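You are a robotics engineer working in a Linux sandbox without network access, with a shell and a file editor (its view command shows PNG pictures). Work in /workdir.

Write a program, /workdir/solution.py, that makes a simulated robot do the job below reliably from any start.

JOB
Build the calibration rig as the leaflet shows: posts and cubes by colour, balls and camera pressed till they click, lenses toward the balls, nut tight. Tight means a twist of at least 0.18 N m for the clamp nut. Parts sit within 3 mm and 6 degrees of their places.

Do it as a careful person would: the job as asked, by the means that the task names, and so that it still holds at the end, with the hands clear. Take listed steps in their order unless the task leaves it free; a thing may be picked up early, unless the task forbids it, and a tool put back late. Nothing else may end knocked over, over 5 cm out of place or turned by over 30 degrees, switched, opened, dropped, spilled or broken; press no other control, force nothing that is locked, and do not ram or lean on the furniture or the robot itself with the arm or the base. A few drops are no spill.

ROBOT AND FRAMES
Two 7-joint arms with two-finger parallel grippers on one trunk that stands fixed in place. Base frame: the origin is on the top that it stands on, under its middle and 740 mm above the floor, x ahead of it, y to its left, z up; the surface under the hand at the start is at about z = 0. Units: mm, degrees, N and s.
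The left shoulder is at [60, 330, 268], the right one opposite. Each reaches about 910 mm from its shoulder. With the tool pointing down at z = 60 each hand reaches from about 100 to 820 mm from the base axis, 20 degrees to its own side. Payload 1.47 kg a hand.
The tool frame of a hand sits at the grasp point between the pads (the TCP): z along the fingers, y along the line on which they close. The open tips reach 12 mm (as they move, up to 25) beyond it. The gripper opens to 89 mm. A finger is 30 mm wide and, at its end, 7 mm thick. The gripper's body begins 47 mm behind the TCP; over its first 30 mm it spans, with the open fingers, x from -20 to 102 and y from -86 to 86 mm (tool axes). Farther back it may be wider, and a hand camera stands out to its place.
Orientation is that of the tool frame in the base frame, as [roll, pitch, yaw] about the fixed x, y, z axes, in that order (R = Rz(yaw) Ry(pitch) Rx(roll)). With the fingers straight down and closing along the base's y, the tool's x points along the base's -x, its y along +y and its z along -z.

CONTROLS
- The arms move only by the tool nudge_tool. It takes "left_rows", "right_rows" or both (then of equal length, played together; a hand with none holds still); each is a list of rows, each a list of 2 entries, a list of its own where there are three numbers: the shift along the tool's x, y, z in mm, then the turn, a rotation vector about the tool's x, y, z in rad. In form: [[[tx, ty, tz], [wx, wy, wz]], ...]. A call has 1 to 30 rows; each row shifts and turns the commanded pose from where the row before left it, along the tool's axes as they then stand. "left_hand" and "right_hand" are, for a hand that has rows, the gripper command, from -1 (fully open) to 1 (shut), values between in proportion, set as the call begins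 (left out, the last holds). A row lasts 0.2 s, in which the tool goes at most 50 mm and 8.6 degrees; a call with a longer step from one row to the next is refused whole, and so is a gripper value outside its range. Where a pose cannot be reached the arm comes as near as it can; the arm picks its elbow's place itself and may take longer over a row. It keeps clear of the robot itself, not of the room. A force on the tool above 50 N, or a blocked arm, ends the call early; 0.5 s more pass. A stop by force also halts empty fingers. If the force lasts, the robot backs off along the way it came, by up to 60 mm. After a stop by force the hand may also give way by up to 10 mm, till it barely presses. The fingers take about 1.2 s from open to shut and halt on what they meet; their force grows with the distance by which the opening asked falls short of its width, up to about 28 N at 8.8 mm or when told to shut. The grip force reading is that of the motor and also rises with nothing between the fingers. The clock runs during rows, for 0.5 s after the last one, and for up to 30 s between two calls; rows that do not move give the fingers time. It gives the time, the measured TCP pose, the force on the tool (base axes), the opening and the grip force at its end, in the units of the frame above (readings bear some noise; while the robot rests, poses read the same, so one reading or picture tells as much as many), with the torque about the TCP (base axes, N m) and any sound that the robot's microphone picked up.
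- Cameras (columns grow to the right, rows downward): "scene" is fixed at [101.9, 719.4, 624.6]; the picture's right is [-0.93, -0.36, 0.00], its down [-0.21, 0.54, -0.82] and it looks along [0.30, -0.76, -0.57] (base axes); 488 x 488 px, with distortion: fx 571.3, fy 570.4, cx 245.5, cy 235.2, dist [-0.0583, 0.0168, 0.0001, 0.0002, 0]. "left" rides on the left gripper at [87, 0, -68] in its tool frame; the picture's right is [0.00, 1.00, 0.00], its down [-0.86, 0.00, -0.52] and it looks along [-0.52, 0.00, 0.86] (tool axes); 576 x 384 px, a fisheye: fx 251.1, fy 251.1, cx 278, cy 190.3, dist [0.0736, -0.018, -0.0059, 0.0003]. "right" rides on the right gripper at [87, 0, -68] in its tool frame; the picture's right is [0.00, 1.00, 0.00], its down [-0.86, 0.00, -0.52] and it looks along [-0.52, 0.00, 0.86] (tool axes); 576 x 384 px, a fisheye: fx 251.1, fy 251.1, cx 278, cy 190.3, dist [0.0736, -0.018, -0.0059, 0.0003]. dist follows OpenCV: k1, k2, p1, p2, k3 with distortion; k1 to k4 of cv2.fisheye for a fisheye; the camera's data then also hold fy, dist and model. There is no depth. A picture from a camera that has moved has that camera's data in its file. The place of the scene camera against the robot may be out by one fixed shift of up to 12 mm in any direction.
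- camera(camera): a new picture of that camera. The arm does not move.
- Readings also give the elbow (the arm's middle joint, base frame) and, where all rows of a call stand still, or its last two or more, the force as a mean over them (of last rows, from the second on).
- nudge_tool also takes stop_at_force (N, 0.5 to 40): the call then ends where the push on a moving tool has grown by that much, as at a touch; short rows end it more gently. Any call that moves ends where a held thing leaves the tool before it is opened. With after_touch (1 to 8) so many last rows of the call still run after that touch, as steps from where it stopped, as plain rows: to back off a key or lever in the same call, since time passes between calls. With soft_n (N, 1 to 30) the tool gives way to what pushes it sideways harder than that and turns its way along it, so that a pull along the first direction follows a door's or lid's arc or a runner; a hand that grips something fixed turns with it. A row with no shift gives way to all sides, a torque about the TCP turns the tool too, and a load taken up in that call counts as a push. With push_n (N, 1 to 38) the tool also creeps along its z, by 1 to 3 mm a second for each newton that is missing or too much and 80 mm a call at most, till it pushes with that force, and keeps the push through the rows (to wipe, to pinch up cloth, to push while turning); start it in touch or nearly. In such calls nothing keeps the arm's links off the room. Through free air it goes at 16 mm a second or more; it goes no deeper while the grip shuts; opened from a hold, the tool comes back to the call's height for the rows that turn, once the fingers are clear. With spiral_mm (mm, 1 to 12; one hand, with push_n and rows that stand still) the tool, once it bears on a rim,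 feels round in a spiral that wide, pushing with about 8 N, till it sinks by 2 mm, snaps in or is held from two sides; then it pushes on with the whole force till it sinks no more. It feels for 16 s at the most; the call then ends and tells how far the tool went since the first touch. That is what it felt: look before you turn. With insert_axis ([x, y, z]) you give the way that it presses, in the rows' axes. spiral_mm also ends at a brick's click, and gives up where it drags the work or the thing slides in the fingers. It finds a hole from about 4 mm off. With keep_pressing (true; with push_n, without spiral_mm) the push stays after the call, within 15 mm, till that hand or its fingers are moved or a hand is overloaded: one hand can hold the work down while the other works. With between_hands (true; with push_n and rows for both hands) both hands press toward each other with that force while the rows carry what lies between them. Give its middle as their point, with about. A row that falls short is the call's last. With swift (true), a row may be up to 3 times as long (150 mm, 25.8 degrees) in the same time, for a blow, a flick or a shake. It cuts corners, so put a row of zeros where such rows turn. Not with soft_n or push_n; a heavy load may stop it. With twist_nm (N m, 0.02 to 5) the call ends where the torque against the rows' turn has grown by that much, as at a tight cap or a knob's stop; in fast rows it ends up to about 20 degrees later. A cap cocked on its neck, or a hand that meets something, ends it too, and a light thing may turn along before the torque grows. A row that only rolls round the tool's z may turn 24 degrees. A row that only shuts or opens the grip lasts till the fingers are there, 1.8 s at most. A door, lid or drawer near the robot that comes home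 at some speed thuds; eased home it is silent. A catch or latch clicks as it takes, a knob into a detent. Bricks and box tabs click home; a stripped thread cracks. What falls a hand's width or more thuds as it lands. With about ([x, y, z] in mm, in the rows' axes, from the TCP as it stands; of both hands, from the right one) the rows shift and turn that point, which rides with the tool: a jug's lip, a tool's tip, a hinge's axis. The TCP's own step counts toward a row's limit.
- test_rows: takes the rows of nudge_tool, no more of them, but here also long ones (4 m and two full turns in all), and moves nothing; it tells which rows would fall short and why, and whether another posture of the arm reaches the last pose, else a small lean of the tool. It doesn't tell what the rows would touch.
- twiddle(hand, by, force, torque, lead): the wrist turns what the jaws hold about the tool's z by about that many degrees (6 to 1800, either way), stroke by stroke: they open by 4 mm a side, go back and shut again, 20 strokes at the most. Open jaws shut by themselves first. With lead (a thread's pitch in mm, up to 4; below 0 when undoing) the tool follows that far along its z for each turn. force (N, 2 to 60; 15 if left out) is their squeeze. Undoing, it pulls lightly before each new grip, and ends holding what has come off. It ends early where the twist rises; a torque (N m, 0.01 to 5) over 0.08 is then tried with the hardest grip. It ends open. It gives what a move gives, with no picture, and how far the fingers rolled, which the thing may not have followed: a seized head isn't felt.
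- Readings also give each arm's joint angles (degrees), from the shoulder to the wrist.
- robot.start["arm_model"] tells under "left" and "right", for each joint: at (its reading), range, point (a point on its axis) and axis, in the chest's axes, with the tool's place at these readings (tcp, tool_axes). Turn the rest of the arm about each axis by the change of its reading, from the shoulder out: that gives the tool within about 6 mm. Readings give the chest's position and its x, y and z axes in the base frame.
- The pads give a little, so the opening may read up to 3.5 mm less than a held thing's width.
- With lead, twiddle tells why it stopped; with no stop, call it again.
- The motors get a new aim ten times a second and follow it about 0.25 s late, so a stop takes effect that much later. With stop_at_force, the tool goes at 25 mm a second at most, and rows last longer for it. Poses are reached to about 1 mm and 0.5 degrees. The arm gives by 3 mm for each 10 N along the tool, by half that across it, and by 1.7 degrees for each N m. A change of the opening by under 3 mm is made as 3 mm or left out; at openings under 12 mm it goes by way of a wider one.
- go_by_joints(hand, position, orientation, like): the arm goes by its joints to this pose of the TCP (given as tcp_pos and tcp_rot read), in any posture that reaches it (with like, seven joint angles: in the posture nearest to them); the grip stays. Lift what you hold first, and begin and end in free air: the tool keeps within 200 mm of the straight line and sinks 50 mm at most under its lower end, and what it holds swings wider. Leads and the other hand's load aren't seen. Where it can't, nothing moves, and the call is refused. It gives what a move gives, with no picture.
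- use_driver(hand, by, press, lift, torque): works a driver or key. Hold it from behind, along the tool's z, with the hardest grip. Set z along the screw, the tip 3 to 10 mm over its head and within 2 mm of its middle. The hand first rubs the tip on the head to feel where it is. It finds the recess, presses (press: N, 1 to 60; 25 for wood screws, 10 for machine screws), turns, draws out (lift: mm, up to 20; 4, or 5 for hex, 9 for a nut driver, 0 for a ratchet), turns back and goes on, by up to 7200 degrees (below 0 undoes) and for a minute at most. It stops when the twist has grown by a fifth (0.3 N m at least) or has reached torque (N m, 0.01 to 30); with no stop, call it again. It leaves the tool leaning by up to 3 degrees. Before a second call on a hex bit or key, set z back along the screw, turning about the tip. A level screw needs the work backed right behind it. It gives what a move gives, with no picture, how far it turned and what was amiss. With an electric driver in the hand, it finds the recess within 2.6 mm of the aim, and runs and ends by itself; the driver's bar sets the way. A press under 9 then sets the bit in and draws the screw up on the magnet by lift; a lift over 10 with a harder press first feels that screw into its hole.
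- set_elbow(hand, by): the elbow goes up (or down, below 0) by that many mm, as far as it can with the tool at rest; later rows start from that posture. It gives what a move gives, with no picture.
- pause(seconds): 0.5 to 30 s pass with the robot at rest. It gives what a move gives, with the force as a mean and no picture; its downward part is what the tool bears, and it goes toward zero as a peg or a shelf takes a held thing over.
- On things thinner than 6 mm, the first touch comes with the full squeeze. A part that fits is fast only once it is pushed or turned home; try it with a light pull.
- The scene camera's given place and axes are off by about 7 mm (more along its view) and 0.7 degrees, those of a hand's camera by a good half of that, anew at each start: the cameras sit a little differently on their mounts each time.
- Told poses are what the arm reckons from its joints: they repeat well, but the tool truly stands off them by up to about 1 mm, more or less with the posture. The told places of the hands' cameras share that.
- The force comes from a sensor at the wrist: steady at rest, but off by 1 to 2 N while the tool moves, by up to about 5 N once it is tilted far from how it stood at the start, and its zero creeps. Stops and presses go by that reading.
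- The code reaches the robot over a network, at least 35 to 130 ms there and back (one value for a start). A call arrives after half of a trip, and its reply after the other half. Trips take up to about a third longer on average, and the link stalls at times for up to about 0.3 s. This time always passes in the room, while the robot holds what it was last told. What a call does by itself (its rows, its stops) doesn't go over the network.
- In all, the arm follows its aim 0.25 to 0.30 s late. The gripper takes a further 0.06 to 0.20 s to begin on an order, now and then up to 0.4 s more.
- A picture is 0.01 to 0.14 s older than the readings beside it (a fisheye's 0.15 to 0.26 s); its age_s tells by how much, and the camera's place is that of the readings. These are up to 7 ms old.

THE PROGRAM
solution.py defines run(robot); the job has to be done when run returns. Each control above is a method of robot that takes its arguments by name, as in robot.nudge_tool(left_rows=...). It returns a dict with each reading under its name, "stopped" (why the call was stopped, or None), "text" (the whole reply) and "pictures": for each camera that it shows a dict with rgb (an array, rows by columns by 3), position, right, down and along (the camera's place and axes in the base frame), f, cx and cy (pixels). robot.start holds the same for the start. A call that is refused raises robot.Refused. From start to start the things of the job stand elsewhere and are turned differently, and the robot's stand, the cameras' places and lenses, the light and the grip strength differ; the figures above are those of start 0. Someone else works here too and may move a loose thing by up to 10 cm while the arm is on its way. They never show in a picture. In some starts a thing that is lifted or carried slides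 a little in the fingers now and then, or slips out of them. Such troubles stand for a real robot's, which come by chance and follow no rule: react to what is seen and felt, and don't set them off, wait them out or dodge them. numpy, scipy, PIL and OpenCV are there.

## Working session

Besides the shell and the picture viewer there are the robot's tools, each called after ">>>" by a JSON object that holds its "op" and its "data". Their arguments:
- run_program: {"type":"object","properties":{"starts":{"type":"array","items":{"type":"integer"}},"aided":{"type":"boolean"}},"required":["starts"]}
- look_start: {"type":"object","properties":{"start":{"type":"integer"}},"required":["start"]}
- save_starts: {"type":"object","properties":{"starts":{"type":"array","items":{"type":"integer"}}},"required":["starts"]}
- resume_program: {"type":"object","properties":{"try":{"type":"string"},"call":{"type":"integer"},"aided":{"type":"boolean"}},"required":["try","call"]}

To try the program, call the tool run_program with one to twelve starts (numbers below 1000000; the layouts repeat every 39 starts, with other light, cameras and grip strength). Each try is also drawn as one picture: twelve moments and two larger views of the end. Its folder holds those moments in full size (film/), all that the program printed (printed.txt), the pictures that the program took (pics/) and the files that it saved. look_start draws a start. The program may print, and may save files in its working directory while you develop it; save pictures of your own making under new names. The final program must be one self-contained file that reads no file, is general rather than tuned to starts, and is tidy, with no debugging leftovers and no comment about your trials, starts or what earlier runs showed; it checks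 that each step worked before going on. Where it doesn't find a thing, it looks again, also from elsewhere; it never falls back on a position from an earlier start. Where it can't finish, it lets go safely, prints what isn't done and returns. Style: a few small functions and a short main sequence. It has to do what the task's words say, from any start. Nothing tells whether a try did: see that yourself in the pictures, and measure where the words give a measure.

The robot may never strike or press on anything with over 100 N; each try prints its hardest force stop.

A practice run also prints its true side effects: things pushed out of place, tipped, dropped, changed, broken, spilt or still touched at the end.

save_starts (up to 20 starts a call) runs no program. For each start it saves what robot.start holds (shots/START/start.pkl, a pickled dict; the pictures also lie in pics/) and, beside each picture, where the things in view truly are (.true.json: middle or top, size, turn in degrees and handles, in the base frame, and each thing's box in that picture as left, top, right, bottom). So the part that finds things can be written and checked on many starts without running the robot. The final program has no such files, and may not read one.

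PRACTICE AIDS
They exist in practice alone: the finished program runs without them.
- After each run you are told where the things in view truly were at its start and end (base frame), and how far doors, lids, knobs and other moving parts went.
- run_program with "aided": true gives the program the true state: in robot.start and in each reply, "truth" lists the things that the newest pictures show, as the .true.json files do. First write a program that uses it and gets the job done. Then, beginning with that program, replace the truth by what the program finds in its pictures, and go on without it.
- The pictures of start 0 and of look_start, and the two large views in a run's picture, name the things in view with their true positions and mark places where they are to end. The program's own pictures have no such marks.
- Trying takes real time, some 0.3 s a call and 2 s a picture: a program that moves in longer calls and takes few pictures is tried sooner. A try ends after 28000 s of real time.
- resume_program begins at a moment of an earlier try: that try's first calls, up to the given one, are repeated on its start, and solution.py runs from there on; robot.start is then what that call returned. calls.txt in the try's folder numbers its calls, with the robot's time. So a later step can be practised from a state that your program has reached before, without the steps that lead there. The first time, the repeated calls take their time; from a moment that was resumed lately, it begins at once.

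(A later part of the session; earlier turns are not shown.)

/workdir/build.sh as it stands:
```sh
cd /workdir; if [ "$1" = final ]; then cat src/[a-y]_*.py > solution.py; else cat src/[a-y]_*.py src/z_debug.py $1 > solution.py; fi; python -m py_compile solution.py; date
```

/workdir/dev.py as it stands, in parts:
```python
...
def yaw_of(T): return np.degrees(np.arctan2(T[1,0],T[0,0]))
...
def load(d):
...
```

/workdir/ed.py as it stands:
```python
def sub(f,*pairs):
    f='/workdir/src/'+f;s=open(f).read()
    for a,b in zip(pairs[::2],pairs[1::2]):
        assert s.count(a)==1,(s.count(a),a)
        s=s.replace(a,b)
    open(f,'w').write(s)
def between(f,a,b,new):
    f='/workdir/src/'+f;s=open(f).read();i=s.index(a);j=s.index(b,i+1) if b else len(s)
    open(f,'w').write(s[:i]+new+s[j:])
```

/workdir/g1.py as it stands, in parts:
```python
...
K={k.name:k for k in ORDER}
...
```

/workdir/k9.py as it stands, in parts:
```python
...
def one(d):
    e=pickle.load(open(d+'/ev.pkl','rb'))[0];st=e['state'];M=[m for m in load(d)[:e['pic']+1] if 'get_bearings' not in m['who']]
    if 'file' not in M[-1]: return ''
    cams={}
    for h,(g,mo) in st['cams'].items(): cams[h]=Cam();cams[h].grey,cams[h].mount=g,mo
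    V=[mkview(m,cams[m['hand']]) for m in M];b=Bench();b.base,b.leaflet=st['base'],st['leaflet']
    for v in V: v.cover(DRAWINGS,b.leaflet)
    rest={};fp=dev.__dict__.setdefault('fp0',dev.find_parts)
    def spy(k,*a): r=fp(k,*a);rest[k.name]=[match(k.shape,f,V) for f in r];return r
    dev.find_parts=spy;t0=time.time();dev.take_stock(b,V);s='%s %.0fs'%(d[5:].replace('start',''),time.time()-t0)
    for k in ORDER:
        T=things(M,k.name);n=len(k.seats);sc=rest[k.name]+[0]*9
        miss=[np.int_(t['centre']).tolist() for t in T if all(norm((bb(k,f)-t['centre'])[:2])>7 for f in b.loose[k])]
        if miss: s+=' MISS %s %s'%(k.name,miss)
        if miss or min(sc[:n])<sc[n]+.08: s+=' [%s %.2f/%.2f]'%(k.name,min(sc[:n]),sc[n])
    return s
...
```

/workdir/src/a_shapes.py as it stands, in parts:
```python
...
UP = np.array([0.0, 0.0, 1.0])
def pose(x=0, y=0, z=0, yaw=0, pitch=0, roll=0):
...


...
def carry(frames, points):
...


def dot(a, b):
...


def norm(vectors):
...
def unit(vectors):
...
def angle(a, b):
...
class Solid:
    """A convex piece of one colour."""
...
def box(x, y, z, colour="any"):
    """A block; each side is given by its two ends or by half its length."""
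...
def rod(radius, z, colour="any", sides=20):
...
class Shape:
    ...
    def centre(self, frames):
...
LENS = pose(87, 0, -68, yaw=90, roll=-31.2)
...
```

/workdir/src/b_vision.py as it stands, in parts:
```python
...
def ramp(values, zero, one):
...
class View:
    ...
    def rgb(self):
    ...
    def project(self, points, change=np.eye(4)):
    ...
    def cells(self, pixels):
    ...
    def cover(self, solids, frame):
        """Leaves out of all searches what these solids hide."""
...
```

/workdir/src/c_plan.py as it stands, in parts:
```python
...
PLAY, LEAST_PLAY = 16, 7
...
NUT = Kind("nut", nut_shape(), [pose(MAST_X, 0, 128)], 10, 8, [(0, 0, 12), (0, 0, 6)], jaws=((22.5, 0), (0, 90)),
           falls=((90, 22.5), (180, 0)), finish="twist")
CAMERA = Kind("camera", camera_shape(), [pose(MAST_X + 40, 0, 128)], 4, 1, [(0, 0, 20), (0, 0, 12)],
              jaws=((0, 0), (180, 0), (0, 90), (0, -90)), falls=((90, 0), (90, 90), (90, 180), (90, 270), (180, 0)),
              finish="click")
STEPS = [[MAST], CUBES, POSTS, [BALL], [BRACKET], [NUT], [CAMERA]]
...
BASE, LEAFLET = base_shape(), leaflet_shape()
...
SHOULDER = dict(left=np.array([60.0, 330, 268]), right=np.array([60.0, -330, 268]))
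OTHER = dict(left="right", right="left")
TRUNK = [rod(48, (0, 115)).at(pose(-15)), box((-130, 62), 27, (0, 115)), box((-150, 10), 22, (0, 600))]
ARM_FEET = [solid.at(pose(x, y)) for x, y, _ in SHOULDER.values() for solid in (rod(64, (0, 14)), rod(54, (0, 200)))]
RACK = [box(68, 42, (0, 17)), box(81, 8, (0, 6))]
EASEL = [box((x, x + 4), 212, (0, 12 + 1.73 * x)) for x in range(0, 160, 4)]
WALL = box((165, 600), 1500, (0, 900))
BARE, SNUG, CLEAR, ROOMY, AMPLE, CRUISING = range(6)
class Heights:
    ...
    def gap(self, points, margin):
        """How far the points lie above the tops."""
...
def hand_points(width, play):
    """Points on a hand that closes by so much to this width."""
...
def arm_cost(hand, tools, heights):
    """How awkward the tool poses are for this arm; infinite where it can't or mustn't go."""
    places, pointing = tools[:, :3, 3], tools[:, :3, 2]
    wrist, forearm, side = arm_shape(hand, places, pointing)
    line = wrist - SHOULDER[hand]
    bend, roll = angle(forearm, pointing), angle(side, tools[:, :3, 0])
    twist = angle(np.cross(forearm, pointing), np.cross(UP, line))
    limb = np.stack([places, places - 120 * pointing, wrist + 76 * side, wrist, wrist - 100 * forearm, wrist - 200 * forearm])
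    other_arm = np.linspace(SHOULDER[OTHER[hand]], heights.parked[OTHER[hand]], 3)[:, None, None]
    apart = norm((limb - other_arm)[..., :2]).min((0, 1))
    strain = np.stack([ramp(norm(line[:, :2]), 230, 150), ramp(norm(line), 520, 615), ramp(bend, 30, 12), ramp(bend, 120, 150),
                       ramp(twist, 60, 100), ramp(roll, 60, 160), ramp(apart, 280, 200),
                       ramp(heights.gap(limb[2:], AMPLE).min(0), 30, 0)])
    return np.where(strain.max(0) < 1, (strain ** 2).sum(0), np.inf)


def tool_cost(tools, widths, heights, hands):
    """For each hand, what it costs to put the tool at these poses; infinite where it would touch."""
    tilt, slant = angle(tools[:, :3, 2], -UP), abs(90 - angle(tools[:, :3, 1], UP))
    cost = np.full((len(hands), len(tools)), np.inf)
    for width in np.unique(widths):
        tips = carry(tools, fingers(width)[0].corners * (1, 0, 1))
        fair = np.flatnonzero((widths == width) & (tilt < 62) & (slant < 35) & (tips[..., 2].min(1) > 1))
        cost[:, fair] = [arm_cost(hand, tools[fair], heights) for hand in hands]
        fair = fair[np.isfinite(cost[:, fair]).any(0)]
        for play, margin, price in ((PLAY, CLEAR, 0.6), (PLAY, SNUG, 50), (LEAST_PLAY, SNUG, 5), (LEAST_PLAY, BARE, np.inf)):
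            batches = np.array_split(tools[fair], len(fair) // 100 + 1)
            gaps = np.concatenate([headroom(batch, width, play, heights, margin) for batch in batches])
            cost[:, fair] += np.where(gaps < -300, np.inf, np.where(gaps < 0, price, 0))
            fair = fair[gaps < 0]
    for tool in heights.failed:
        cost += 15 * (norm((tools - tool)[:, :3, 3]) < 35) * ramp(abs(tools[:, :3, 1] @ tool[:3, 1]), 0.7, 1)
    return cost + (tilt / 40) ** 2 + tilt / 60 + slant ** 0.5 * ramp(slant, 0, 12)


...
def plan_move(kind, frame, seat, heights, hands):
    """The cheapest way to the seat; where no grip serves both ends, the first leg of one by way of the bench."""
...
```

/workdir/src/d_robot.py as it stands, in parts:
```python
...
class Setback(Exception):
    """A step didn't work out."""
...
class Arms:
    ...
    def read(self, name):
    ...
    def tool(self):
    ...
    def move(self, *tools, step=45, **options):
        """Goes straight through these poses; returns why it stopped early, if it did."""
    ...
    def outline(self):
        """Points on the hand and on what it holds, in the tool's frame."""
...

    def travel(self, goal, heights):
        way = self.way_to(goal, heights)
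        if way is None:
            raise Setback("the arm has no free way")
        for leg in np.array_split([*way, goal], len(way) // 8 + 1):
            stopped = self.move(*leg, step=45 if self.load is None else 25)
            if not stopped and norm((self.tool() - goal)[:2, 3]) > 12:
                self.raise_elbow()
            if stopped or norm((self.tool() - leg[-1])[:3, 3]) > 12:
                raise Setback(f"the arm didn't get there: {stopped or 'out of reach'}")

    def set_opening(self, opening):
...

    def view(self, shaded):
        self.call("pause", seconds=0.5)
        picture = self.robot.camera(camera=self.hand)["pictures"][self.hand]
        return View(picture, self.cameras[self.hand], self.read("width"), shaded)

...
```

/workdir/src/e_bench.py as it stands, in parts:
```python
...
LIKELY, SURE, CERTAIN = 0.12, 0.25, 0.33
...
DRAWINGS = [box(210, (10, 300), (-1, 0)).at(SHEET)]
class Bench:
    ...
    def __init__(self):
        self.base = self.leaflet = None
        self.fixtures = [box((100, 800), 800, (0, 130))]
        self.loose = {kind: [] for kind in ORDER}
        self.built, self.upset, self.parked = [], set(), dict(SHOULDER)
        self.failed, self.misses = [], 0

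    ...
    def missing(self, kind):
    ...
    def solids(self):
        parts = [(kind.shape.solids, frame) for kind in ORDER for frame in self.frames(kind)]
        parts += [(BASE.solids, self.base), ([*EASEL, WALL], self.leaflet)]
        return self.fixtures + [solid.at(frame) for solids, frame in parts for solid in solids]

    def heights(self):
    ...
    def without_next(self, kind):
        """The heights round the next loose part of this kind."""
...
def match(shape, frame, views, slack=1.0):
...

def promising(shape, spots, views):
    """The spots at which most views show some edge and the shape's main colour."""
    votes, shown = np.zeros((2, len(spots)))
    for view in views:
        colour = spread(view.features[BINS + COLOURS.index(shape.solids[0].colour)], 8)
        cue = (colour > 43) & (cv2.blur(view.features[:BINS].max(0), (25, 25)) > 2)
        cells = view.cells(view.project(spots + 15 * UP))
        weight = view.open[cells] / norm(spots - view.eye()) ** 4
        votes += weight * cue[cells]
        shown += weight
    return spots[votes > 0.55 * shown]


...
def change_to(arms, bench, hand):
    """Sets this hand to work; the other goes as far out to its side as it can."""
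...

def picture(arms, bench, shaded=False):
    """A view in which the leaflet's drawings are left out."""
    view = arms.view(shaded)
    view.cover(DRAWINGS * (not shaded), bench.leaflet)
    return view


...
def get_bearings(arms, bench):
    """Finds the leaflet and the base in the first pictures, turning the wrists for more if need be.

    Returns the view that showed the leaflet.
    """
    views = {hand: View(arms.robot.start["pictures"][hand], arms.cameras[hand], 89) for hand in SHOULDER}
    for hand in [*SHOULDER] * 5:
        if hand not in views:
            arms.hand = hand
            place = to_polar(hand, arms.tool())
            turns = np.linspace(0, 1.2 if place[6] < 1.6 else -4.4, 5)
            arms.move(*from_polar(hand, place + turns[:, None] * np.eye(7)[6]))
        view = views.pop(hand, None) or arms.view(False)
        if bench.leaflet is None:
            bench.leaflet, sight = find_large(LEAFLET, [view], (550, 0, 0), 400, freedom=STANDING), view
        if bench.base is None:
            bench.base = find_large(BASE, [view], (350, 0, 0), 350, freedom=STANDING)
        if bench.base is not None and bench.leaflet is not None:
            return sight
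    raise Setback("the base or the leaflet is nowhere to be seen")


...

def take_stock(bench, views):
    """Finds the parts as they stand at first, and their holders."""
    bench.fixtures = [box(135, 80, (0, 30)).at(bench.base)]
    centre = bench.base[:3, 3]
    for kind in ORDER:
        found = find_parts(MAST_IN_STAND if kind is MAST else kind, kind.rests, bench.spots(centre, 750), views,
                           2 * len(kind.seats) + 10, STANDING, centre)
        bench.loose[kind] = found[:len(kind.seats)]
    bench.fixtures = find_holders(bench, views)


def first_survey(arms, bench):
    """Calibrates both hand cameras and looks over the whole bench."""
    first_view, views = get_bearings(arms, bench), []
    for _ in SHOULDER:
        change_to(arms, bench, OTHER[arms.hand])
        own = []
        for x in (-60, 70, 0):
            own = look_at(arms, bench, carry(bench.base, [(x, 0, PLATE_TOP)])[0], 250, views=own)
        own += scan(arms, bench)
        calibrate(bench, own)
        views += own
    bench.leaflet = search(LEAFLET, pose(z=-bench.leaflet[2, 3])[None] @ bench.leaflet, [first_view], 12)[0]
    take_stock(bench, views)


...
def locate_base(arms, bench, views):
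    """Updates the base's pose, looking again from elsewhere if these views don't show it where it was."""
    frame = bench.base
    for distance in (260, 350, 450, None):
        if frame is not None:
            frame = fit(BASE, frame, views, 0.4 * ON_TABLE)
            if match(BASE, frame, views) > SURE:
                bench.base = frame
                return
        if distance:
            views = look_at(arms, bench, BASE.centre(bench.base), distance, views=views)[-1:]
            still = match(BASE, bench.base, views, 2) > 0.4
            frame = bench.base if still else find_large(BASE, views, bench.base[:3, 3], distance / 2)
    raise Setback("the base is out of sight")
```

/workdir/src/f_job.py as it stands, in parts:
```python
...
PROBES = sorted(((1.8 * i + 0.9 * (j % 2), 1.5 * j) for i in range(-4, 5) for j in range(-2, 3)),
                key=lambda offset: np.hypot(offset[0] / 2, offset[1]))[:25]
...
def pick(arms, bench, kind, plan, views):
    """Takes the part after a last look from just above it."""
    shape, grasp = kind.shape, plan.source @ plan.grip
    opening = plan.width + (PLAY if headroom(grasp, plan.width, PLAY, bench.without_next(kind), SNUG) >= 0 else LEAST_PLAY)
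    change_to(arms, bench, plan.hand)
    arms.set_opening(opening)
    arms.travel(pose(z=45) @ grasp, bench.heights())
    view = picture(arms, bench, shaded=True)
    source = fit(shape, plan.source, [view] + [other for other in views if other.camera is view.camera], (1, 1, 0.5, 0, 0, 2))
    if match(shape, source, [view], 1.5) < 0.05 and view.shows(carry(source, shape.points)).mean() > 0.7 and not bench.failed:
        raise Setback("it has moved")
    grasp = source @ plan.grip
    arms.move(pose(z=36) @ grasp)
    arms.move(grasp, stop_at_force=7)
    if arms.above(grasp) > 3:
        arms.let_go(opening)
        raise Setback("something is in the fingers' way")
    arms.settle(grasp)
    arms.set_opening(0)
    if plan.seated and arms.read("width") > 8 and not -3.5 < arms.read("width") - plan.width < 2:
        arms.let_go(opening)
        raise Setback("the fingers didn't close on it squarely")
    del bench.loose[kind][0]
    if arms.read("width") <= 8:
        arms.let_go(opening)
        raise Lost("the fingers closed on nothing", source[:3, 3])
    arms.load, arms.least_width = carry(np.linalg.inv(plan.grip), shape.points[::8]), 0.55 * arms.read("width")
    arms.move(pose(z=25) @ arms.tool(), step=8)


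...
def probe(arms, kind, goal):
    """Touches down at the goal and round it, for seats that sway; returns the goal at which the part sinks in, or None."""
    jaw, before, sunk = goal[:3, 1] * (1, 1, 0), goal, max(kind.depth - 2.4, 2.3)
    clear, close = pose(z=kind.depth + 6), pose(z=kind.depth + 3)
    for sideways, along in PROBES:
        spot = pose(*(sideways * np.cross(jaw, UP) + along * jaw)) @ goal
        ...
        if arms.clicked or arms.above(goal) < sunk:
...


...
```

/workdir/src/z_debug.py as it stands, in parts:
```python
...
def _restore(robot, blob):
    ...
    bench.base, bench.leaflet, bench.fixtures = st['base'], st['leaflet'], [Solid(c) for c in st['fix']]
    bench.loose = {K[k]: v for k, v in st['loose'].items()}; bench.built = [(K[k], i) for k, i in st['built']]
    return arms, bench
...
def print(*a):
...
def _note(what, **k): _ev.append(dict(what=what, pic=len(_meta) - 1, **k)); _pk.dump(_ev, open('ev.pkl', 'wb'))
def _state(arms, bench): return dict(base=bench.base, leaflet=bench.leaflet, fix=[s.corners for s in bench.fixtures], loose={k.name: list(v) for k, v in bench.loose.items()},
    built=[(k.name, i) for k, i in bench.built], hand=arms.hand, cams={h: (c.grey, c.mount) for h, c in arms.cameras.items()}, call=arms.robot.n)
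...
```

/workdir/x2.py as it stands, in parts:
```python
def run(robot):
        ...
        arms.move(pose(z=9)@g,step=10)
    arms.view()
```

```bash
cd /workdir && cp -r src src_bak025 && python - <<'E'
from ed import *
sub('c_plan.py',
'ARM_FEET = [solid.at(pose(x, y)) for x, y, _ in SHOULDER.values() for solid in (rod(64, (0, 14)), rod(54, (0, 200)))]',
'ARM_FEET = [rod(77, (0, 200), sides=32).at(pose(x, y)) for x, y, _ in SHOULDER.values()]',
'WALL = box((165, 600), 1500, (0, 900))','WALL = box((-45, 400), 1500, (0, 900))\nBEHIND_EASEL = pose(205)',
'jaws=((0, 0), (180, 0), (0, 90), (0, -90)), falls=((90, 0), (90, 90), (90, 180), (90, 270), (180, 0)),\n              finish="click")',
'jaws=((0, 0), (180, 0), (90, 0), (270, 0), (0, 90), (0, -90)),\n              falls=((90, 0), (90, 90), (90, 180), (90, 270), (180, 0)), finish="click")',
'''    strain = np.stack(''','''    lens = norm(((tools @ LENS[:, 3])[:, :3] - SHOULDER[OTHER[hand]])[:, :2])
    strain = np.stack(''',
'ramp(apart, 280, 200),\n','ramp(apart, 280, 200), ramp(lens, 200, 155),\n',
'''        cost += 15 * (norm((tools - tool)[:, :3, 3]) < 35) * ramp(abs(tools[:, :3, 1] @ tool[:3, 1]), 0.7, 1)
''','''        off = norm((tools - tool)[:, :3, 3])
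        cost += 15 * (off < 35) * ramp(abs(tools[:, :3, 1] @ tool[:3, 1]), 0.7, 1) + 15 * ramp(off, 10, 0)
''')
sub('d_robot.py','''            if stopped or norm((self.tool() - leg[-1])[:3, 3]) > 12:
''','''            if stopped or norm((self.tool() - leg[-1])[:3, 3]) > 12:
                self.step_aside(heights)
''','''    def travel(self''','''    def step_aside(self, heights):
        """Moves off from the nearer shoulder, where there is room, so that a halted hand can rise."""
        away = unit(min(((self.tool()[:3, 3] - shoulder) * (1, 1, 0) for shoulder in SHOULDER.values()), key=norm))
        steps = [pose(*carry(pose(yaw=yaw), [far * away])[0]) @ self.tool() for far in (20, 10) for yaw in (0, 40, -40, 75, -75)]
        free = [tool for tool in steps if heights.gap(carry(tool, self.outline()), SNUG).min() > 0]
        self.move(*free[:1], stop_at_force=5)

    def travel(self''')
sub('e_bench.py','self.base = self.leaflet = None','self.base = self.leaflet = self.wall = None',
'([*EASEL, WALL], self.leaflet)]','(EASEL, self.leaflet), ([WALL], self.wall)]',
'''def promising(''','''def find_wall(nearest, views):
    """The pose of the wall, at or behind the nearest that it can have, by the shadow along its foot."""
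    walls = np.array([nearest @ pose(yaw=yaw) @ pose(3.7 * abs(yaw) + gap) for yaw in range(-20, 21) for gap in range(-35, 135, 5)])
    foot, shadow, count = np.linspace((0, -600, 0), (0, 600, 0), 60), 0, 40
    for view in views:
        light = np.log(view.rgb().mean(2) + 0.1)
        before, at, above = [view.cells(view.project(carry(walls, foot + shift))) for shift in ((-30, 0, 0), 0, 20 * UP)]
        shown = view.open[before] * view.open[above]
        shadow += dot(ramp(np.minimum(light[before], light[above]) - light[at], 0, 0.1), shown)
        count += shown.sum(1)
    return walls[np.argmax(shadow / count)] if max(shadow / count) > 0.35 else nearest


def promising(''',
'''    for _ in SHOULDER:
        change_to(arms, bench, OTHER''','''    bench.wall = bench.leaflet @ BEHIND_EASEL
    for _ in SHOULDER:
        change_to(arms, bench, OTHER''',
'''    take_stock(bench, views)
''','''    bench.wall = find_wall(bench.leaflet @ BEHIND_EASEL, views)
    take_stock(bench, views)
''',
'''    """A view in which the leaflet's drawings are left out."""
    view = arms.view(shaded)
    view.cover(DRAWINGS * (not shaded), bench.leaflet)
''','''    """A view in which the leaflet's drawings and what the hand holds are left out."""
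    view = arms.view()
    view.cover(DRAWINGS, bench.leaflet)
    if arms.load is not None:
        view.cover([Solid(arms.load)], arms.tool())
''','def picture(arms, bench, shaded=False)','def picture(arms, bench)','arms.view(False)','arms.view()',
'still = match(BASE, bench.base, views, 2) > 0.4','still = match(BASE, bench.base, views, 2) > CERTAIN',
'''    raise Setback("the base is out of sight")
''','')
sub('d_robot.py','def view(self, shaded):','def view(self, shaded=False):')
p='src/f_job.py';s=open(p).read();s=s.replace('picture(arms, bench, shaded=True)','arms.view(shaded=True)');open(p,'w').write(s)
sub('f_job.py','for sideways, along in PROBES:','for sideways, along in np.multiply(PROBES, 0.6 if kind is NUT else 1):')
sub('z_debug.py','leaflet=bench.leaflet,','leaflet=bench.leaflet, wall=bench.wall,',"    bench.loose = {K","    bench.wall = st.get('wall', bench.leaflet @ BEHIND_EASEL)\n    bench.loose = {K")
E
grep -n -A4 "def mkbench" g1.py | cut -c1-220
cat >> g1.py <<'E'
_mkb=mkbench
def mkbench(st):
    b=_mkb(st);b.wall=st.get('wall',pose(st['leaflet'][0,3]+205) if abs(yaw_of(b.leaflet))<20 else b.leaflet@BEHIND_EASEL);b.parked=dict(left=np.array([134,753,290.]),right=np.array([134,-753,290.]));return b
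E
sed -i "s/b.base,b.leaflet=st\['base'\],st\['leaflet'\]/&;b.wall=b.leaflet@BEHIND_EASEL/; s/^    rest={};/    b.wall=find_wall(b.wall,V);rest={};/" k9.py
cat > q1.py <<'E'
from k1 import *
for r,kind,xy in (('025_start24','ball',(152,-274)),('025_start24','ball',(116,-466)),('023_start12','ball',(107,-245)),('023_start14','ball',(67,-225)),('023_start13','ball',(162,-284)),('025_start20','ball',(155,-257)),('025_start30','camera',(649,303))):
    d='runs/'+r;E=pickle.load(open(d+'/ev.pkl','rb'));k=K[kind]
    e=[e for e in E if e['what']=='seen' and e['kind']==kind and norm(k.shape.centre(e['frame'])[:2]-xy)<8][0];b=mkbench(e['state']);b.wall=pose(795);o=[]
    for n in range(3):
        p=plan_move(k,b.loose[k][0],b.base@k.seats[b.missing(k)[0]],b.without_next(k),['right','left']);g=p.source@p.grip;b.failed.append(g)
        o.append('%s %s %.1f w%.0f tilt%.0f yaw%.0f r%.0f'%(p.hand[0],'seat' if p.seated else 'via',p.cost,p.width,angle(g[:3,2],-UP),yaw_of(g),norm((carry(g,hand_points(p.width,PLAY))-SHOULDER['right'])[:,:2]).min()))
    print(r[9:],xy,' | '.join(o))
E
OMP_NUM_THREADS=1 python q1.py
```

```text
15:def mkbench(st):
16-    b=Bench();b.base,b.leaflet,b.fixtures=st['base'],st['leaflet'],[Solid(c) for c in st['fix']]
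17-    b.loose={K[k]:list(v) for k,v in st['loose'].items()};b.built=[(K[k],i) for k,i in st['built']];return b
24 (152, -274) r seat 60.8 w24 tilt35 yaw-7 r77 | r seat 85.7 w24 tilt45 yaw-7 r79 | r seat 110.0 w24 tilt35 yaw-7 r76
24 (116, -466) r seat 6.2 w24 tilt36 yaw-153 r87 | r via 9.8 w33 tilt20 yaw-63 r127 | r via 20.8 w30 tilt30 yaw-14 r106
12 (107, -245) r seat 62.9 w24 tilt45 yaw49 r78 | r seat 92.9 w24 tilt45 yaw49 r78 | r seat 122.9 w24 tilt45 yaw49 r78
14 (67, -225) r via 10.7 w33 tilt31 yaw95 r81 | r via 27.4 w33 tilt30 yaw101 r87 | r via 50.8 w33 tilt31 yaw95 r80
13 (162, -284) r via 9.5 w33 tilt35 yaw42 r85 | r via 19.2 w30 tilt40 yaw-1 r84 | r via 31.9 w33 tilt31 yaw52 r87
20 (155, -257) r seat 5.1 w24 tilt37 yaw33 r101 | r via 18.7 w30 tilt31 yaw67 r86 | r via 19.5 w30 tilt31 yaw-2 r83
30 (649, 303) l via 4.1 w28 tilt20 yaw81 r833 | l via 19.9 w28 tilt20 yaw81 r841 | l via 35.5 w28 tilt20 yaw81 r829
```

```bash
cd /workdir && ls && cat build.sh && wc -l src/*.py
```

```text
__pycache__
build.sh
c1.py
c2.py
cal0.pkl
dev.py
drop.py
e1.py
e2.py
e3.py
e4.py
e4lib.py
e5.py
e6.py
ed.py
g1.py
g2.py
g3.py
g4.py
g5.py
h1.py
h2.py
h3.py
h4.py
inslog.py
k1.py
k2.py
k3.py
k4.py
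k5.py
k6.py
k7.py
k8.py
k9.py
keep.sh
lg.sh
lib0.py
m1.py
meas.py
mem.py
mont.py
n1.py
n2.py
nutlog.sh
p1.py
p2.py
p3.py
p4.py
pics
q1.py
q2.py
r1.py
r2.py
raw.sh
res.py
resume.sh
runs
s1.py
shots
sim.py
simall.sh
sm.py
sm.sh
solution.py
src
src_bak020
src_bak021
src_bak022
src_bak025
start0
t1.py
t2.py
t3.py
t4.py
t5.py
t6.py
t7.py
t8.py
t9.py
tmp
tr.py
v.py
x1.py
x2.py
cd /workdir; if [ "$1" = final ]; then cat src/[a-y]_*.py > solution.py; else cat src/[a-y]_*.py src/z_debug.py $1 > solution.py; fi; python -m py_compile solution.py; date
  259 src/a_shapes.py
  207 src/b_vision.py
  341 src/c_plan.py
  138 src/d_robot.py
  356 src/e_bench.py
  257 src/f_job.py
   82 src/z_debug.py
 1640 total
```

```bash
cd /workdir && cat src/a_shapes.py src/b_vision.py
```

```text
"""Builds the calibration rig: mast, cubes, posts, balls, bracket, nut, camera.

Parts are found by matching their shapes to the pictures of the hand cameras. Grips are chosen
against a height map of the bench. Lengths are mm, angles degrees, poses 4 x 4 matrices.
"""
from contextlib import contextmanager, suppress
from dataclasses import dataclass, replace
from functools import cached_property, lru_cache
from itertools import product

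import cv2
import numpy as np
from scipy.ndimage import map_coordinates, maximum_filter1d
from scipy.optimize import least_squares
from scipy.spatial import ConvexHull, cKDTree
from scipy.spatial.transform import Rotation


# ---------------------------------------------------------------- geometry

UP = np.array([0.0, 0.0, 1.0])


def pose(x=0, y=0, z=0, yaw=0, pitch=0, roll=0):
    frame = np.eye(4)
    frame[:3, :3] = Rotation.from_euler("xyz", [roll, pitch, yaw], degrees=True).as_matrix()
    frame[:3, 3] = x, y, z
    return frame


def motion(steps):
    """The poses for rows of three shifts and a rotation vector."""
    steps = np.asarray(steps, float)
    frames = np.tile(np.eye(4), steps.shape[:-1] + (1, 1))
    frames[..., :3, :3] = Rotation.from_rotvec(steps[..., 3:], degrees=True).as_matrix()
    frames[..., :3, 3] = steps[..., :3]
    return frames


def carry(frames, points):
    return np.asarray(points, float) @ np.swapaxes(frames[..., :3, :3], -1, -2) + frames[..., None, :3, 3]


def dot(a, b):
    return (a * b).sum(-1)


def norm(vectors):
    return np.linalg.norm(vectors, axis=-1)


def unit(vectors):
    return vectors / (norm(vectors)[..., None] + 1e-9)


def across(vectors, axes):
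    """The direction of what is left of the vectors at right angles to the axes."""
    return unit(vectors - axes * dot(vectors, axes)[..., None])


def angle(a, b):
    return np.degrees(np.arccos(np.clip(dot(unit(a), unit(b)), -1, 1)))


def directions(count):
    height = np.linspace(-1, 1, 2 * count + 1)[1::2]
    turn, ring = 2.39996 * np.arange(count), np.sqrt(1 - height ** 2)
    return np.stack([ring * np.cos(turn), ring * np.sin(turn), height], 1)


# ---------------------------------------------------------------- shapes

HUES = dict(red=2, orange=23, yellow=42, green=131, blue=220, purple=270)
COLOURS = [*HUES, "groove", "dark", "grey", "white", "any"]
SIGHTS = cKDTree(directions(240))
EDGES, FACES = 64, 32


@dataclass
class Solid:
    """A convex piece of one colour."""
    corners: np.ndarray
    colour: str = "any"

    def at(self, frame):
        return Solid(carry(frame, self.corners), self.colour)

    @cached_property
    def hull(self):
        return ConvexHull(self.corners)

    @cached_property
    def planes(self):
        return np.unique(self.hull.equations.round(5), axis=0)

    def hides(self, points, eye):
        rate = (eye - points) @ self.planes[:, :3].T + 1e-9
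        crossing = -(points @ self.planes[:, :3].T + self.planes[:, 3] + 0.02) / rate
        return np.where(rate < 0, crossing, 0).max(1) < np.where(rate > 0, crossing, 1).min(1)

    def edge_samples(self, spacing):
        """Rows of point, direction and the normals of the faces on either side."""
        normals = self.hull.equations[:, :3]
        for (face, k), other in np.ndenumerate(self.hull.neighbors):
            a, b = self.corners[np.delete(self.hull.simplices[face], k)]
            if face < other and normals[face] @ normals[other] < 0.99999 and norm(b - a) > 0.8:
                for t in np.linspace(0, 1, 2 * int(norm(b - a) / spacing + 1) + 1)[1::2]:
                    yield [*a + t * (b - a), *unit(b - a), *normals[face], *normals[other], -1]

    def face_samples(self, spacing):
        random = np.random.default_rng(0)
        faces = self.corners[self.hull.simplices]
        area = norm(np.cross(faces[:, 1] - faces[:, 0], faces[:, 2] - faces[:, 0]))
        for face in random.choice(len(faces), int(4 * area.sum() ** 0.5 / spacing), p=area / area.sum()):
            normal = self.hull.equations[face, :3]
            yield [*random.dirichlet([2, 2, 2]) @ faces[face], 0, 0, 0, *normal, *normal, COLOURS.index(self.colour)]


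def box(x, y, z, colour="any"):
    """A block; each side is given by its two ends or by half its length."""
    return Solid(np.array(list(product(*[(-s, s) if np.isscalar(s) else s for s in (x, y, z)])), float), colour)


def rod(radius, z, colour="any", sides=20):
    turns = np.arange(sides) * 2 * np.pi / sides
    return Solid(np.array([(radius * np.cos(t), radius * np.sin(t), end) for t in turns for end in z]), colour)


class Shape:
    """Convex pieces, the main body first, with sample points on their edges and faces."""

    def __init__(self, solids, spacing=3.0, middle=None):
        self.solids = solids
        self.corners = np.vstack([solid.corners for solid in solids])
        self.middle = np.array(middle or (self.corners.min(0) + self.corners.max(0)) / 2)
        self.radius = norm(self.corners - self.middle).max()
        rows = np.array([row for s in solids for row in (*s.edge_samples(spacing), *s.face_samples(spacing))])
        self.points, self.along, self.colour = rows[:, :3], rows[:, 3:6], rows[:, 12].astype(int)
        self.normals = rows[:, 6:9], rows[:, 9:12]

    @cached_property
    def mark(self):
        """The second piece, which tells the body's ends apart."""
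        return Shape(self.solids[1:2], 1.0)

    def centre(self, frames):
        return carry(frames, [self.middle])[..., 0, :]

    def moved(self, frames, steps):
        """The frames after steps about the shape's middle."""
        shift = motion(steps)
        result = shift @ frames
        result[..., :3, 3] += self.centre(frames) + shift[..., :3, 3] - self.centre(result)
        return result

    def visible(self, eye):
        """The samples that show well from there, and how squarely; of a round surface's edges, the outline only."""
        first, second = [dot(unit(eye - self.points), normal) for normal in self.normals]
        smooth = (dot(*self.normals) > 0.8) & (self.colour < 0)
        facing = np.where(smooth, first * second < 0, np.maximum(first, second))
        shown = np.flatnonzero(facing > 0.15)
        for solid in self.solids:
            shown = shown[~solid.hides(self.points[shown], eye)]
        return shown, facing[shown]

    @cached_property
    def aspects(self):
        """For each line of sight, a fixed number of edge samples and of face samples."""
        shown = [self.visible(self.middle + (140 + 2 * self.radius) * sight) for sight in SIGHTS.data]
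        return np.block([[self.select(samples, facing * (self.colour[samples] < 0), EDGES),
                          self.select(samples, facing * (self.colour[samples] >= 0), FACES)] for samples, facing in shown])

    def select(self, samples, weights, count):
        """An even choice of the samples in which the rarer colours get a larger share."""
        share = np.cumsum(weights * np.bincount(self.colour[samples] + 1)[self.colour[samples] + 1] ** -0.6)
        return samples[np.searchsorted(share, (np.arange(count) + 0.5) * share[-1] / count)]


def lowest(shape, frame):
    return carry(frame, shape.corners)[:, 2].min()


SOCKETS = dict(red=[(113, 40), (-25, -58)], yellow=[(-25, 58), (45, -58)], blue=[(45, 58), (113, -40)])
PEGS = dict(orange=(-90, 56), green=(-90, -56))
POST_LENGTH = dict(blue=86, yellow=66, red=46)
MAST_X, PLATE_TOP = -108, 12


def base_shape():
    solids = [box(134.6, 79.6, (0, 12), "dark"), box(15.1, 15.1, (12, 34), "grey").at(pose(MAST_X))]
    solids += [box(6, 6, (11.9, 12.3), "white").at(pose(12 * i - 8, 12 * j - 18))
               for i in range(7) for j in range(4) if (i + j) % 2 == 0]
    solids += [rod(11.2, (12, 26), colour).at(pose(*xy)) for colour in SOCKETS for xy in SOCKETS[colour]]
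    for colour, xy in PEGS.items():
        solids += [s.at(pose(*xy)) for s in (box(14.2, 14.2, (11.9, 12.6), colour), box(5, 5, (12, 26), colour))]
    return Shape(solids, 5.0)


SHEET = pose(z=5, yaw=-90, roll=60)


def leaflet_shape():
    """The lowest strip of the leaning sheet, with its two pictures of the rig."""
    sketch = np.array([(*xy, z) for xy in ((-153, 32), (-74, 11), (-52, 40), (-125, 57)) for z in (0, 0.3)])
    marks = [box(210, (0, 93), (-0.5, 0), "white"), box((42, 157), (11, 78), (0, 0.3), "dark"), Solid(sketch, "dark")]
    return Shape([solid.at(SHEET) for solid in marks], 8.0)


def mast_shape():
    stripes = [box((9.9, 10.2), 3, (2, 108), "groove").at(pose(yaw=yaw)) for yaw in range(0, 360, 90)]
    return Shape([box(10, 10, (0, 110), "grey"), rod(3, (110, 126), "grey", 12), *stripes])


def post_shape(colour):
    length = POST_LENGTH[colour]
    return Shape([rod(6, (0, length), colour), rod(2.2, (length, length + 6), sides=12)])


def ball_shape():
    return Shape([Solid(12.1 * directions(200) + 20 * UP, "white"), rod(7, (0, 12), "dark", 14)], middle=(0, 0, 20))


def cube_shape(colour):
    tag = [box(12.2, 12.2, (16.9, 17.1), "dark"), box(7.5, 7.5, (17, 17.2), "grey"), box(2.8, 2.8, (17, 17.3), "dark")]
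    faces = [pose(z=17)] + [pose(z=17, yaw=yaw, pitch=90) for yaw in range(0, 360, 90)]
    return Shape([box(17, 17, (0, 34), colour), box(5.3, 5.3, (-0.1, 0.1), colour), *[s.at(f) for f in faces for s in tag]])


def bracket_shape():
    below = [box((46, 52), 12, (0, 8)), box(13.5, 13.5, (0, 8), "purple"), box(10.5, 10.5, (-0.1, 0.1), "purple")]
    above = [box((24.5, 55.5), 26.5, (14, 18), "purple"), box((27.5, 52.5), 23.5, (17.9, 18.1), "purple")]
    return Shape([box((-16, 58), 28, (8, 14), "purple"), *below, *above, rod(3.5, (13.9, 14.1), "dark")])


def nut_shape():
    return Shape([rod(14.5, (4, 17), "dark", 8), rod(8.7, (0, 4), "yellow"), rod(3, (-0.1, 17.1), "dark", 12)])


def camera_shape():
    lenses = [rod(5.5, (12, 16), "dark").at(pose(0, y, 17, pitch=90)) for y in (-12, 12)]
    return Shape([box(12, 23, (0, 30), "white"), box((11.9, 12.3), 20, (8, 26), "dark"), *lenses], middle=(0, 0, 15))


def tip_reach(width):
    """How far the finger tips stand out beyond the TCP at this opening."""
    return np.sqrt(55 ** 2 - (width / 2 - 9) ** 2) - 30


def fingers(width):
    inner, tip = width / 2, tip_reach(width)
    link = Solid(np.vstack([box(9, (inner + 5, inner + 26), (tip - 60, tip - 40)).corners,
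                            box(9, (10, 52 + 0.85 * inner), (-80, tip - 69)).corners]))
    finger = [box(15, (inner, inner + 7), (tip - 12, tip)), box(15, (inner, inner + 13), (tip - 62, tip - 12)), link]
    return [solid.at(pose(yaw=yaw)) for yaw in (0, 180) for solid in finger]


LENS = pose(87, 0, -68, yaw=90, roll=-31.2)
HAND = [box((-20, 28), 52, (-100, -47)), box(38, 52, (-146, -100)), box((-57, -33), 16, (-119, -79)),
        box((73, 108), 14, (-98, -61)), box((38, 85), 14, (-125, -88)), rod(46, (-290, -146), sides=12)]


# ---------------------------------------------------------------- vision

BINS = 8
ON_TABLE = np.array([1, 1, 0, 0, 0, 1.0])


def ramp(values, zero, one):
    return np.clip((values - zero) / (one - zero), 0, 1)


def spread(image, radius):
    return cv2.dilate(image, cv2.getStructuringElement(cv2.MORPH_ELLIPSE, (2 * radius + 1,) * 2))


class Camera:
    """What a hand camera makes of the bench's grey, and how it sits off its told place."""

    def __init__(self, picture):
        self.grey = np.median(picture["rgb"][:150, 90:480].reshape(-1, 3), 0).astype(np.float32)
        self.mount = np.eye(4)


class View:
    """One picture of a hand camera; in the hand's own shade, white may look dark."""

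    def __init__(self, picture, camera, opening, shaded=False):
        self.picture, self.camera, self.shaded, self.blinds = picture, camera, shaded, []
        self.told = np.eye(4)
        self.told[:3] = np.transpose([picture[key] for key in ("right", "down", "along", "position")])
        self.open = np.zeros(picture["rgb"].shape[:2], np.uint8)
        cv2.circle(self.open[2:335, 2:-2], (int(picture["cx"]), int(picture["cy"])), 275, 1, -1)
        self.cover(fingers(opening), self.told @ np.linalg.inv(LENS))

    def rgb(self):
        return cv2.GaussianBlur(self.picture["rgb"] / self.camera.grey, (0, 0), 0.8)

    def eye(self):
        return (self.told @ self.camera.mount)[:3, 3]

    def project(self, points, change=np.eye(4)):
        frame, lens = self.told @ self.camera.mount @ change, self.picture
        x, y, z = np.moveaxis((points - frame[:3, 3]) @ frame[:3, :3], -1, 0).astype(np.float32)
        aside = np.hypot(x, y) + 1e-6
        tilt = np.minimum(np.arctan2(aside, z), 1.5)
        scale = tilt * np.polyval(np.float32([*lens["dist"][::-1], 1]), tilt * tilt) / aside
        return np.stack([lens["cx"] + lens["f"] * scale * x, lens["cy"] + lens["fy"] * scale * y], -1)

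    def cells(self, pixels):
        rows, columns = self.open.shape
        return (np.clip(pixels[..., 1] + 0.5, 0, rows - 1).astype(int),
                np.clip(pixels[..., 0] + 0.5, 0, columns - 1).astype(int))

    def shows(self, points):
        return self.open[self.cells(self.project(points))] > 0

    def cover(self, solids, frame):
        """Leaves out of all searches what these solids hide."""
        for solid in solids:
            self.blinds.append(solid.at(frame))
            cv2.fillConvexPoly(self.open, cv2.convexHull(self.project(self.blinds[-1].corners).astype(np.int32)), 0)

    @cached_property
    def features(self):
        """Picture layers in per cent: edges by their direction, then one for each colour."""
        dx, dy = [cv2.Sobel(np.log(self.rgb() + 0.3), -1, *order, scale=1 / 8) for order in ((1, 0), (0, 1))]
        strength = np.sqrt((dx * dx + dy * dy).mean(2))
        slope = np.arctan2(2 * dot(dx, dy), dot(dx, dx) - dot(dy, dy)) / 2
        crest = cv2.Canny(*[(1e4 * strength * f(slope)).astype(np.int16) for f in (np.cos, np.sin)], 1, 1, L2gradient=True)
        grain = np.median(strength[self.open > 0])
        edge = (crest > 0) * ramp(strength, 1.5 * grain, 3 * grain + 0.008)
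        layers = [edge * ramp(np.cos(2 * slope - 2 * np.pi * k / BINS), 0.45, 0.85) for k in range(BINS)]
        hue, depth, value = cv2.split(cv2.cvtColor(self.rgb(), cv2.COLOR_RGB2HSV))
        plain = ramp(depth * value / (value + 0.1), 0.28, 0.15)
        layers += [(1 - plain) * ramp(abs((hue - own + 180) % 360 - 180), 13 + own / 20, 7) for own in HUES.values()]
        layers += [ramp(value / cv2.blur(value + 0.01, (17, 17)), 0.95, 0.85)]
        layers += [ramp(value, 0.8, 0.55), plain, plain * ramp(value + self.shaded, 0.35, 0.75), plain * 0 + 1]
        return np.stack([(layer * 100).round().astype(np.uint8) for layer in layers])

    @lru_cache(6)
    def evidence(self, slack):
        """What a sample earns at each pixel if it may be that many pixels off; edges in clutter earn less."""
        near = [spread(layer, slack) for layer in self.features]
        usual = [cv2.blur(layer, (10 * slack + 31,) * 2) * np.float32(0.8) + 12 for layer in near[:BINS]]
        usual += [60] * len(HUES) + [45, 85, 100, 100, 100]
        return np.stack([layer.astype(np.int8) - np.int8(level) for layer, level in zip(near, usual)])


def earnings(shape, samples, frames, view, slack):
    """What each of these samples earns in the picture, and whether the picture covers it."""
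    start, end = [view.project(carry(frames, shape.points[samples] + k * shape.along[samples])) for k in (0, 1)]
    slope = np.round(np.arctan2((end - start)[..., 0], (start - end)[..., 1]) * BINS / np.pi).astype(int) % BINS
    layers, cells = np.where(shape.colour[samples] < 0, slope, BINS + shape.colour[samples]), view.cells(start)
    return view.evidence(slack)[(layers, *cells)] / 100 * view.open[cells], view.open[cells]


def view_score(shape, frames, view, slack):
    """How well the picture agrees with the shape at each frame, and how much of the shape it shows."""
    sight = view.eye() - shape.centre(frames)
    aspect = SIGHTS.query(unit(np.einsum("nij,ni->nj", frames[:, :3, :3], sight)))[1]
    pixels = 2 ** np.clip(np.round(np.log2(slack * view.picture["f"] / np.median(norm(sight)))), 0, 3)
    earned, shown = earnings(shape, shape.aspects[aspect], frames, view, int(pixels))
    return earned[:, :EDGES].mean(1) + earned[:, EDGES:].mean(1), shown.mean(1)


def mark_score(shape, frame, view):
    """What the picture says for or against the shape's mark being there; nothing if the mark is hidden."""
    eye = carry(np.linalg.inv(frame), [view.eye()])[0]
    shown, facing = shape.mark.visible(eye)
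    facing[shape.solids[0].hides(shape.mark.points[shown], eye)] = 0
    return facing @ earnings(shape.mark, shown, frame, view, 1)[0]


def score(shape, frames, views, slack=0.7):
    """How well the three nearest views agree with the shape at each frame."""
    centres, used = shape.centre(frames), min(len(views), 3)
    nearness = np.array([np.float32((view.shows(centres) + 0.2) / norm(centres - view.eye()) ** 2) for view in views])
    weights = nearness / nearness.max(0) * (nearness >= np.sort(nearness, 0)[-used])
    earned, shown = np.zeros((2, len(frames)))
    for view, weight in zip(views, weights):
        for batch in filter(len, np.array_split(np.flatnonzero(weight), len(frames) // 1000 + 1)):
            gain, share = view_score(shape, frames[batch], view, slack)
            earned[batch] += weight[batch] * gain
            shown[batch] += weight[batch] * share
    return earned / np.maximum(shown + 0.2 * used, 0.8)


def leaders(shape, frames, scores, count, apart):
    """The best frames that differ from one another."""
    order = np.argsort(-scores)[:60 * count]
    marks = carry(frames[order], shape.middle + shape.radius * np.eye(3) / 2).reshape(len(order), -1)
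    chosen = []
    while len(order) and len(chosen) < count:
        chosen.append(order[0])
        other = norm(marks - marks[0]) > 2 * apart
        order, marks = order[other], marks[other]
    return frames[chosen]


def search(shape, frames, views, slack, freedom=ON_TABLE, count=16):
    """Narrows frames that are up to slack off down to the best few, best first."""
    random = np.random.default_rng(0)
    stride = freedom * np.repeat([1, 70 / min(shape.radius, 100)], 3)
    frames = leaders(shape, frames, score(shape, frames, views, slack), count, 2 * slack)
    while slack > 0.7:
        steps = random.uniform(-1, 1, (len(frames) * 40, 6)) * stride * slack
        steps[::40] = 0
        trials = shape.moved(np.repeat(frames, 40, 0), steps)
        slack *= 0.6
        scores = score(shape, trials, views, slack).reshape(-1, 40)
        frames = trials[40 * np.arange(len(frames)) + scores.argmax(1)][np.argsort(-scores.max(1))]
    return frames


def edge_marks(shape, frame, view, reach):
    """The shape's edge points, with their normals in the picture and where along these an edge lies."""
    shown, _ = shape.visible(carry(np.linalg.inv(frame), [view.eye()])[0])
    shown = shown[shape.colour[shown] < 0]
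    for solid in view.blinds:
        shown = shown[~solid.hides(carry(frame, shape.points[shown]), view.eye())]
    start = view.project(carry(frame, shape.points[shown]))
    normal = unit(view.project(carry(frame, shape.points[shown] + shape.along[shown])) - start)[:, ::-1] * (1, -1)
    offsets = np.arange(-reach - 0.75, reach + 1, 0.5)
    line = start[:, None] + normal[:, None] * offsets[:, None].astype(np.float32)
    profile = np.stack([map_coordinates(layer, line.T[::-1], order=1, cval=np.nan).T for layer in cv2.split(view.rgb())], -1)
    rise = np.nan_to_num(norm(np.diff(profile, axis=1)) / (profile.mean((1, 2))[:, None] + 0.3))
    rise = (rise + np.roll(rise, 1, 1) + np.roll(rise, -1, 1)) / 3
    before, here, after, middles = rise[:, :-2], rise[:, 1:-1], rise[:, 2:], offsets[1:-2] + 0.25
    merit = (here > before) * (here >= after) * np.sqrt(ramp(here, 0.01, 0.15)) * np.exp(-(middles / reach) ** 2)
    best = np.arange(len(shown)), merit.argmax(1)
    offset = middles[best[1]] + 0.25 * (before - after)[best] / np.minimum((before + after - 2 * here)[best], -1e-6)
    weight = ramp(merit[best], 0, 0.5)
    return shape.points[shown], normal, dot(start, normal) + np.clip(offset, -reach, reach), weight


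def fit(shape, frame, views, leeway, reach=3):
    """Moves the frame, within about the leeway, till the shape's edges lie on those seen."""
    def misses(trial):
        moved = shape.moved(frame, trial * leeway)
        return np.concatenate([dot(view.project(carry(moved, points)), normal) - edge
                               for view, (points, normal, edge, _) in zip(views, marks)])

    values = np.zeros(6)
    for span in (reach, reach, 2, 2):
        marks = [edge_marks(shape, shape.moved(frame, values * leeway), view, span) for view in views]
        miss, step = misses(values), np.zeros(6)
        slopes = np.stack([(misses(values + nudge) - miss) / 0.1 for nudge in 0.1 * np.eye(6)], 1)
        for _ in range(5):
            weight = np.concatenate([mark[3] for mark in marks]) / (1 + ((miss + slopes @ step) * 2 / span) ** 2) ** 2
            step = -np.linalg.solve((slopes.T * weight) @ slopes + np.eye(6), (slopes.T * weight) @ miss + values)
        values = values + step
    return shape.moved(frame, values * leeway)


def fit_mount(shape, frames, views):
    """The camera's mount and the one frame that explain where the shape appears in each view."""
    points = [shape.corners[view.shows(carry(frame, shape.corners))] for frame, view in zip(frames, views)]

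    def misses(values):
        common, change = frames[0] @ motion(values[6:]), motion(values[:6])
        pixels = [(view.project(carry(common, shown), change) - view.project(carry(frame, shown))).ravel()
                  for frame, view, shown in zip(frames, views, points)]
        return np.concatenate([*pixels, values[:6] * np.repeat([0.5, 5], 3), common[2, [0, 1, 3]] * (3000, 3000, 10)])

    values = least_squares(lambda x: misses(x - 10), np.full(12, 10.0), diff_step=1e-3).x - 10
    return views[0].camera.mount @ motion(values[:6]), frames[0] @ motion(values[6:])
```

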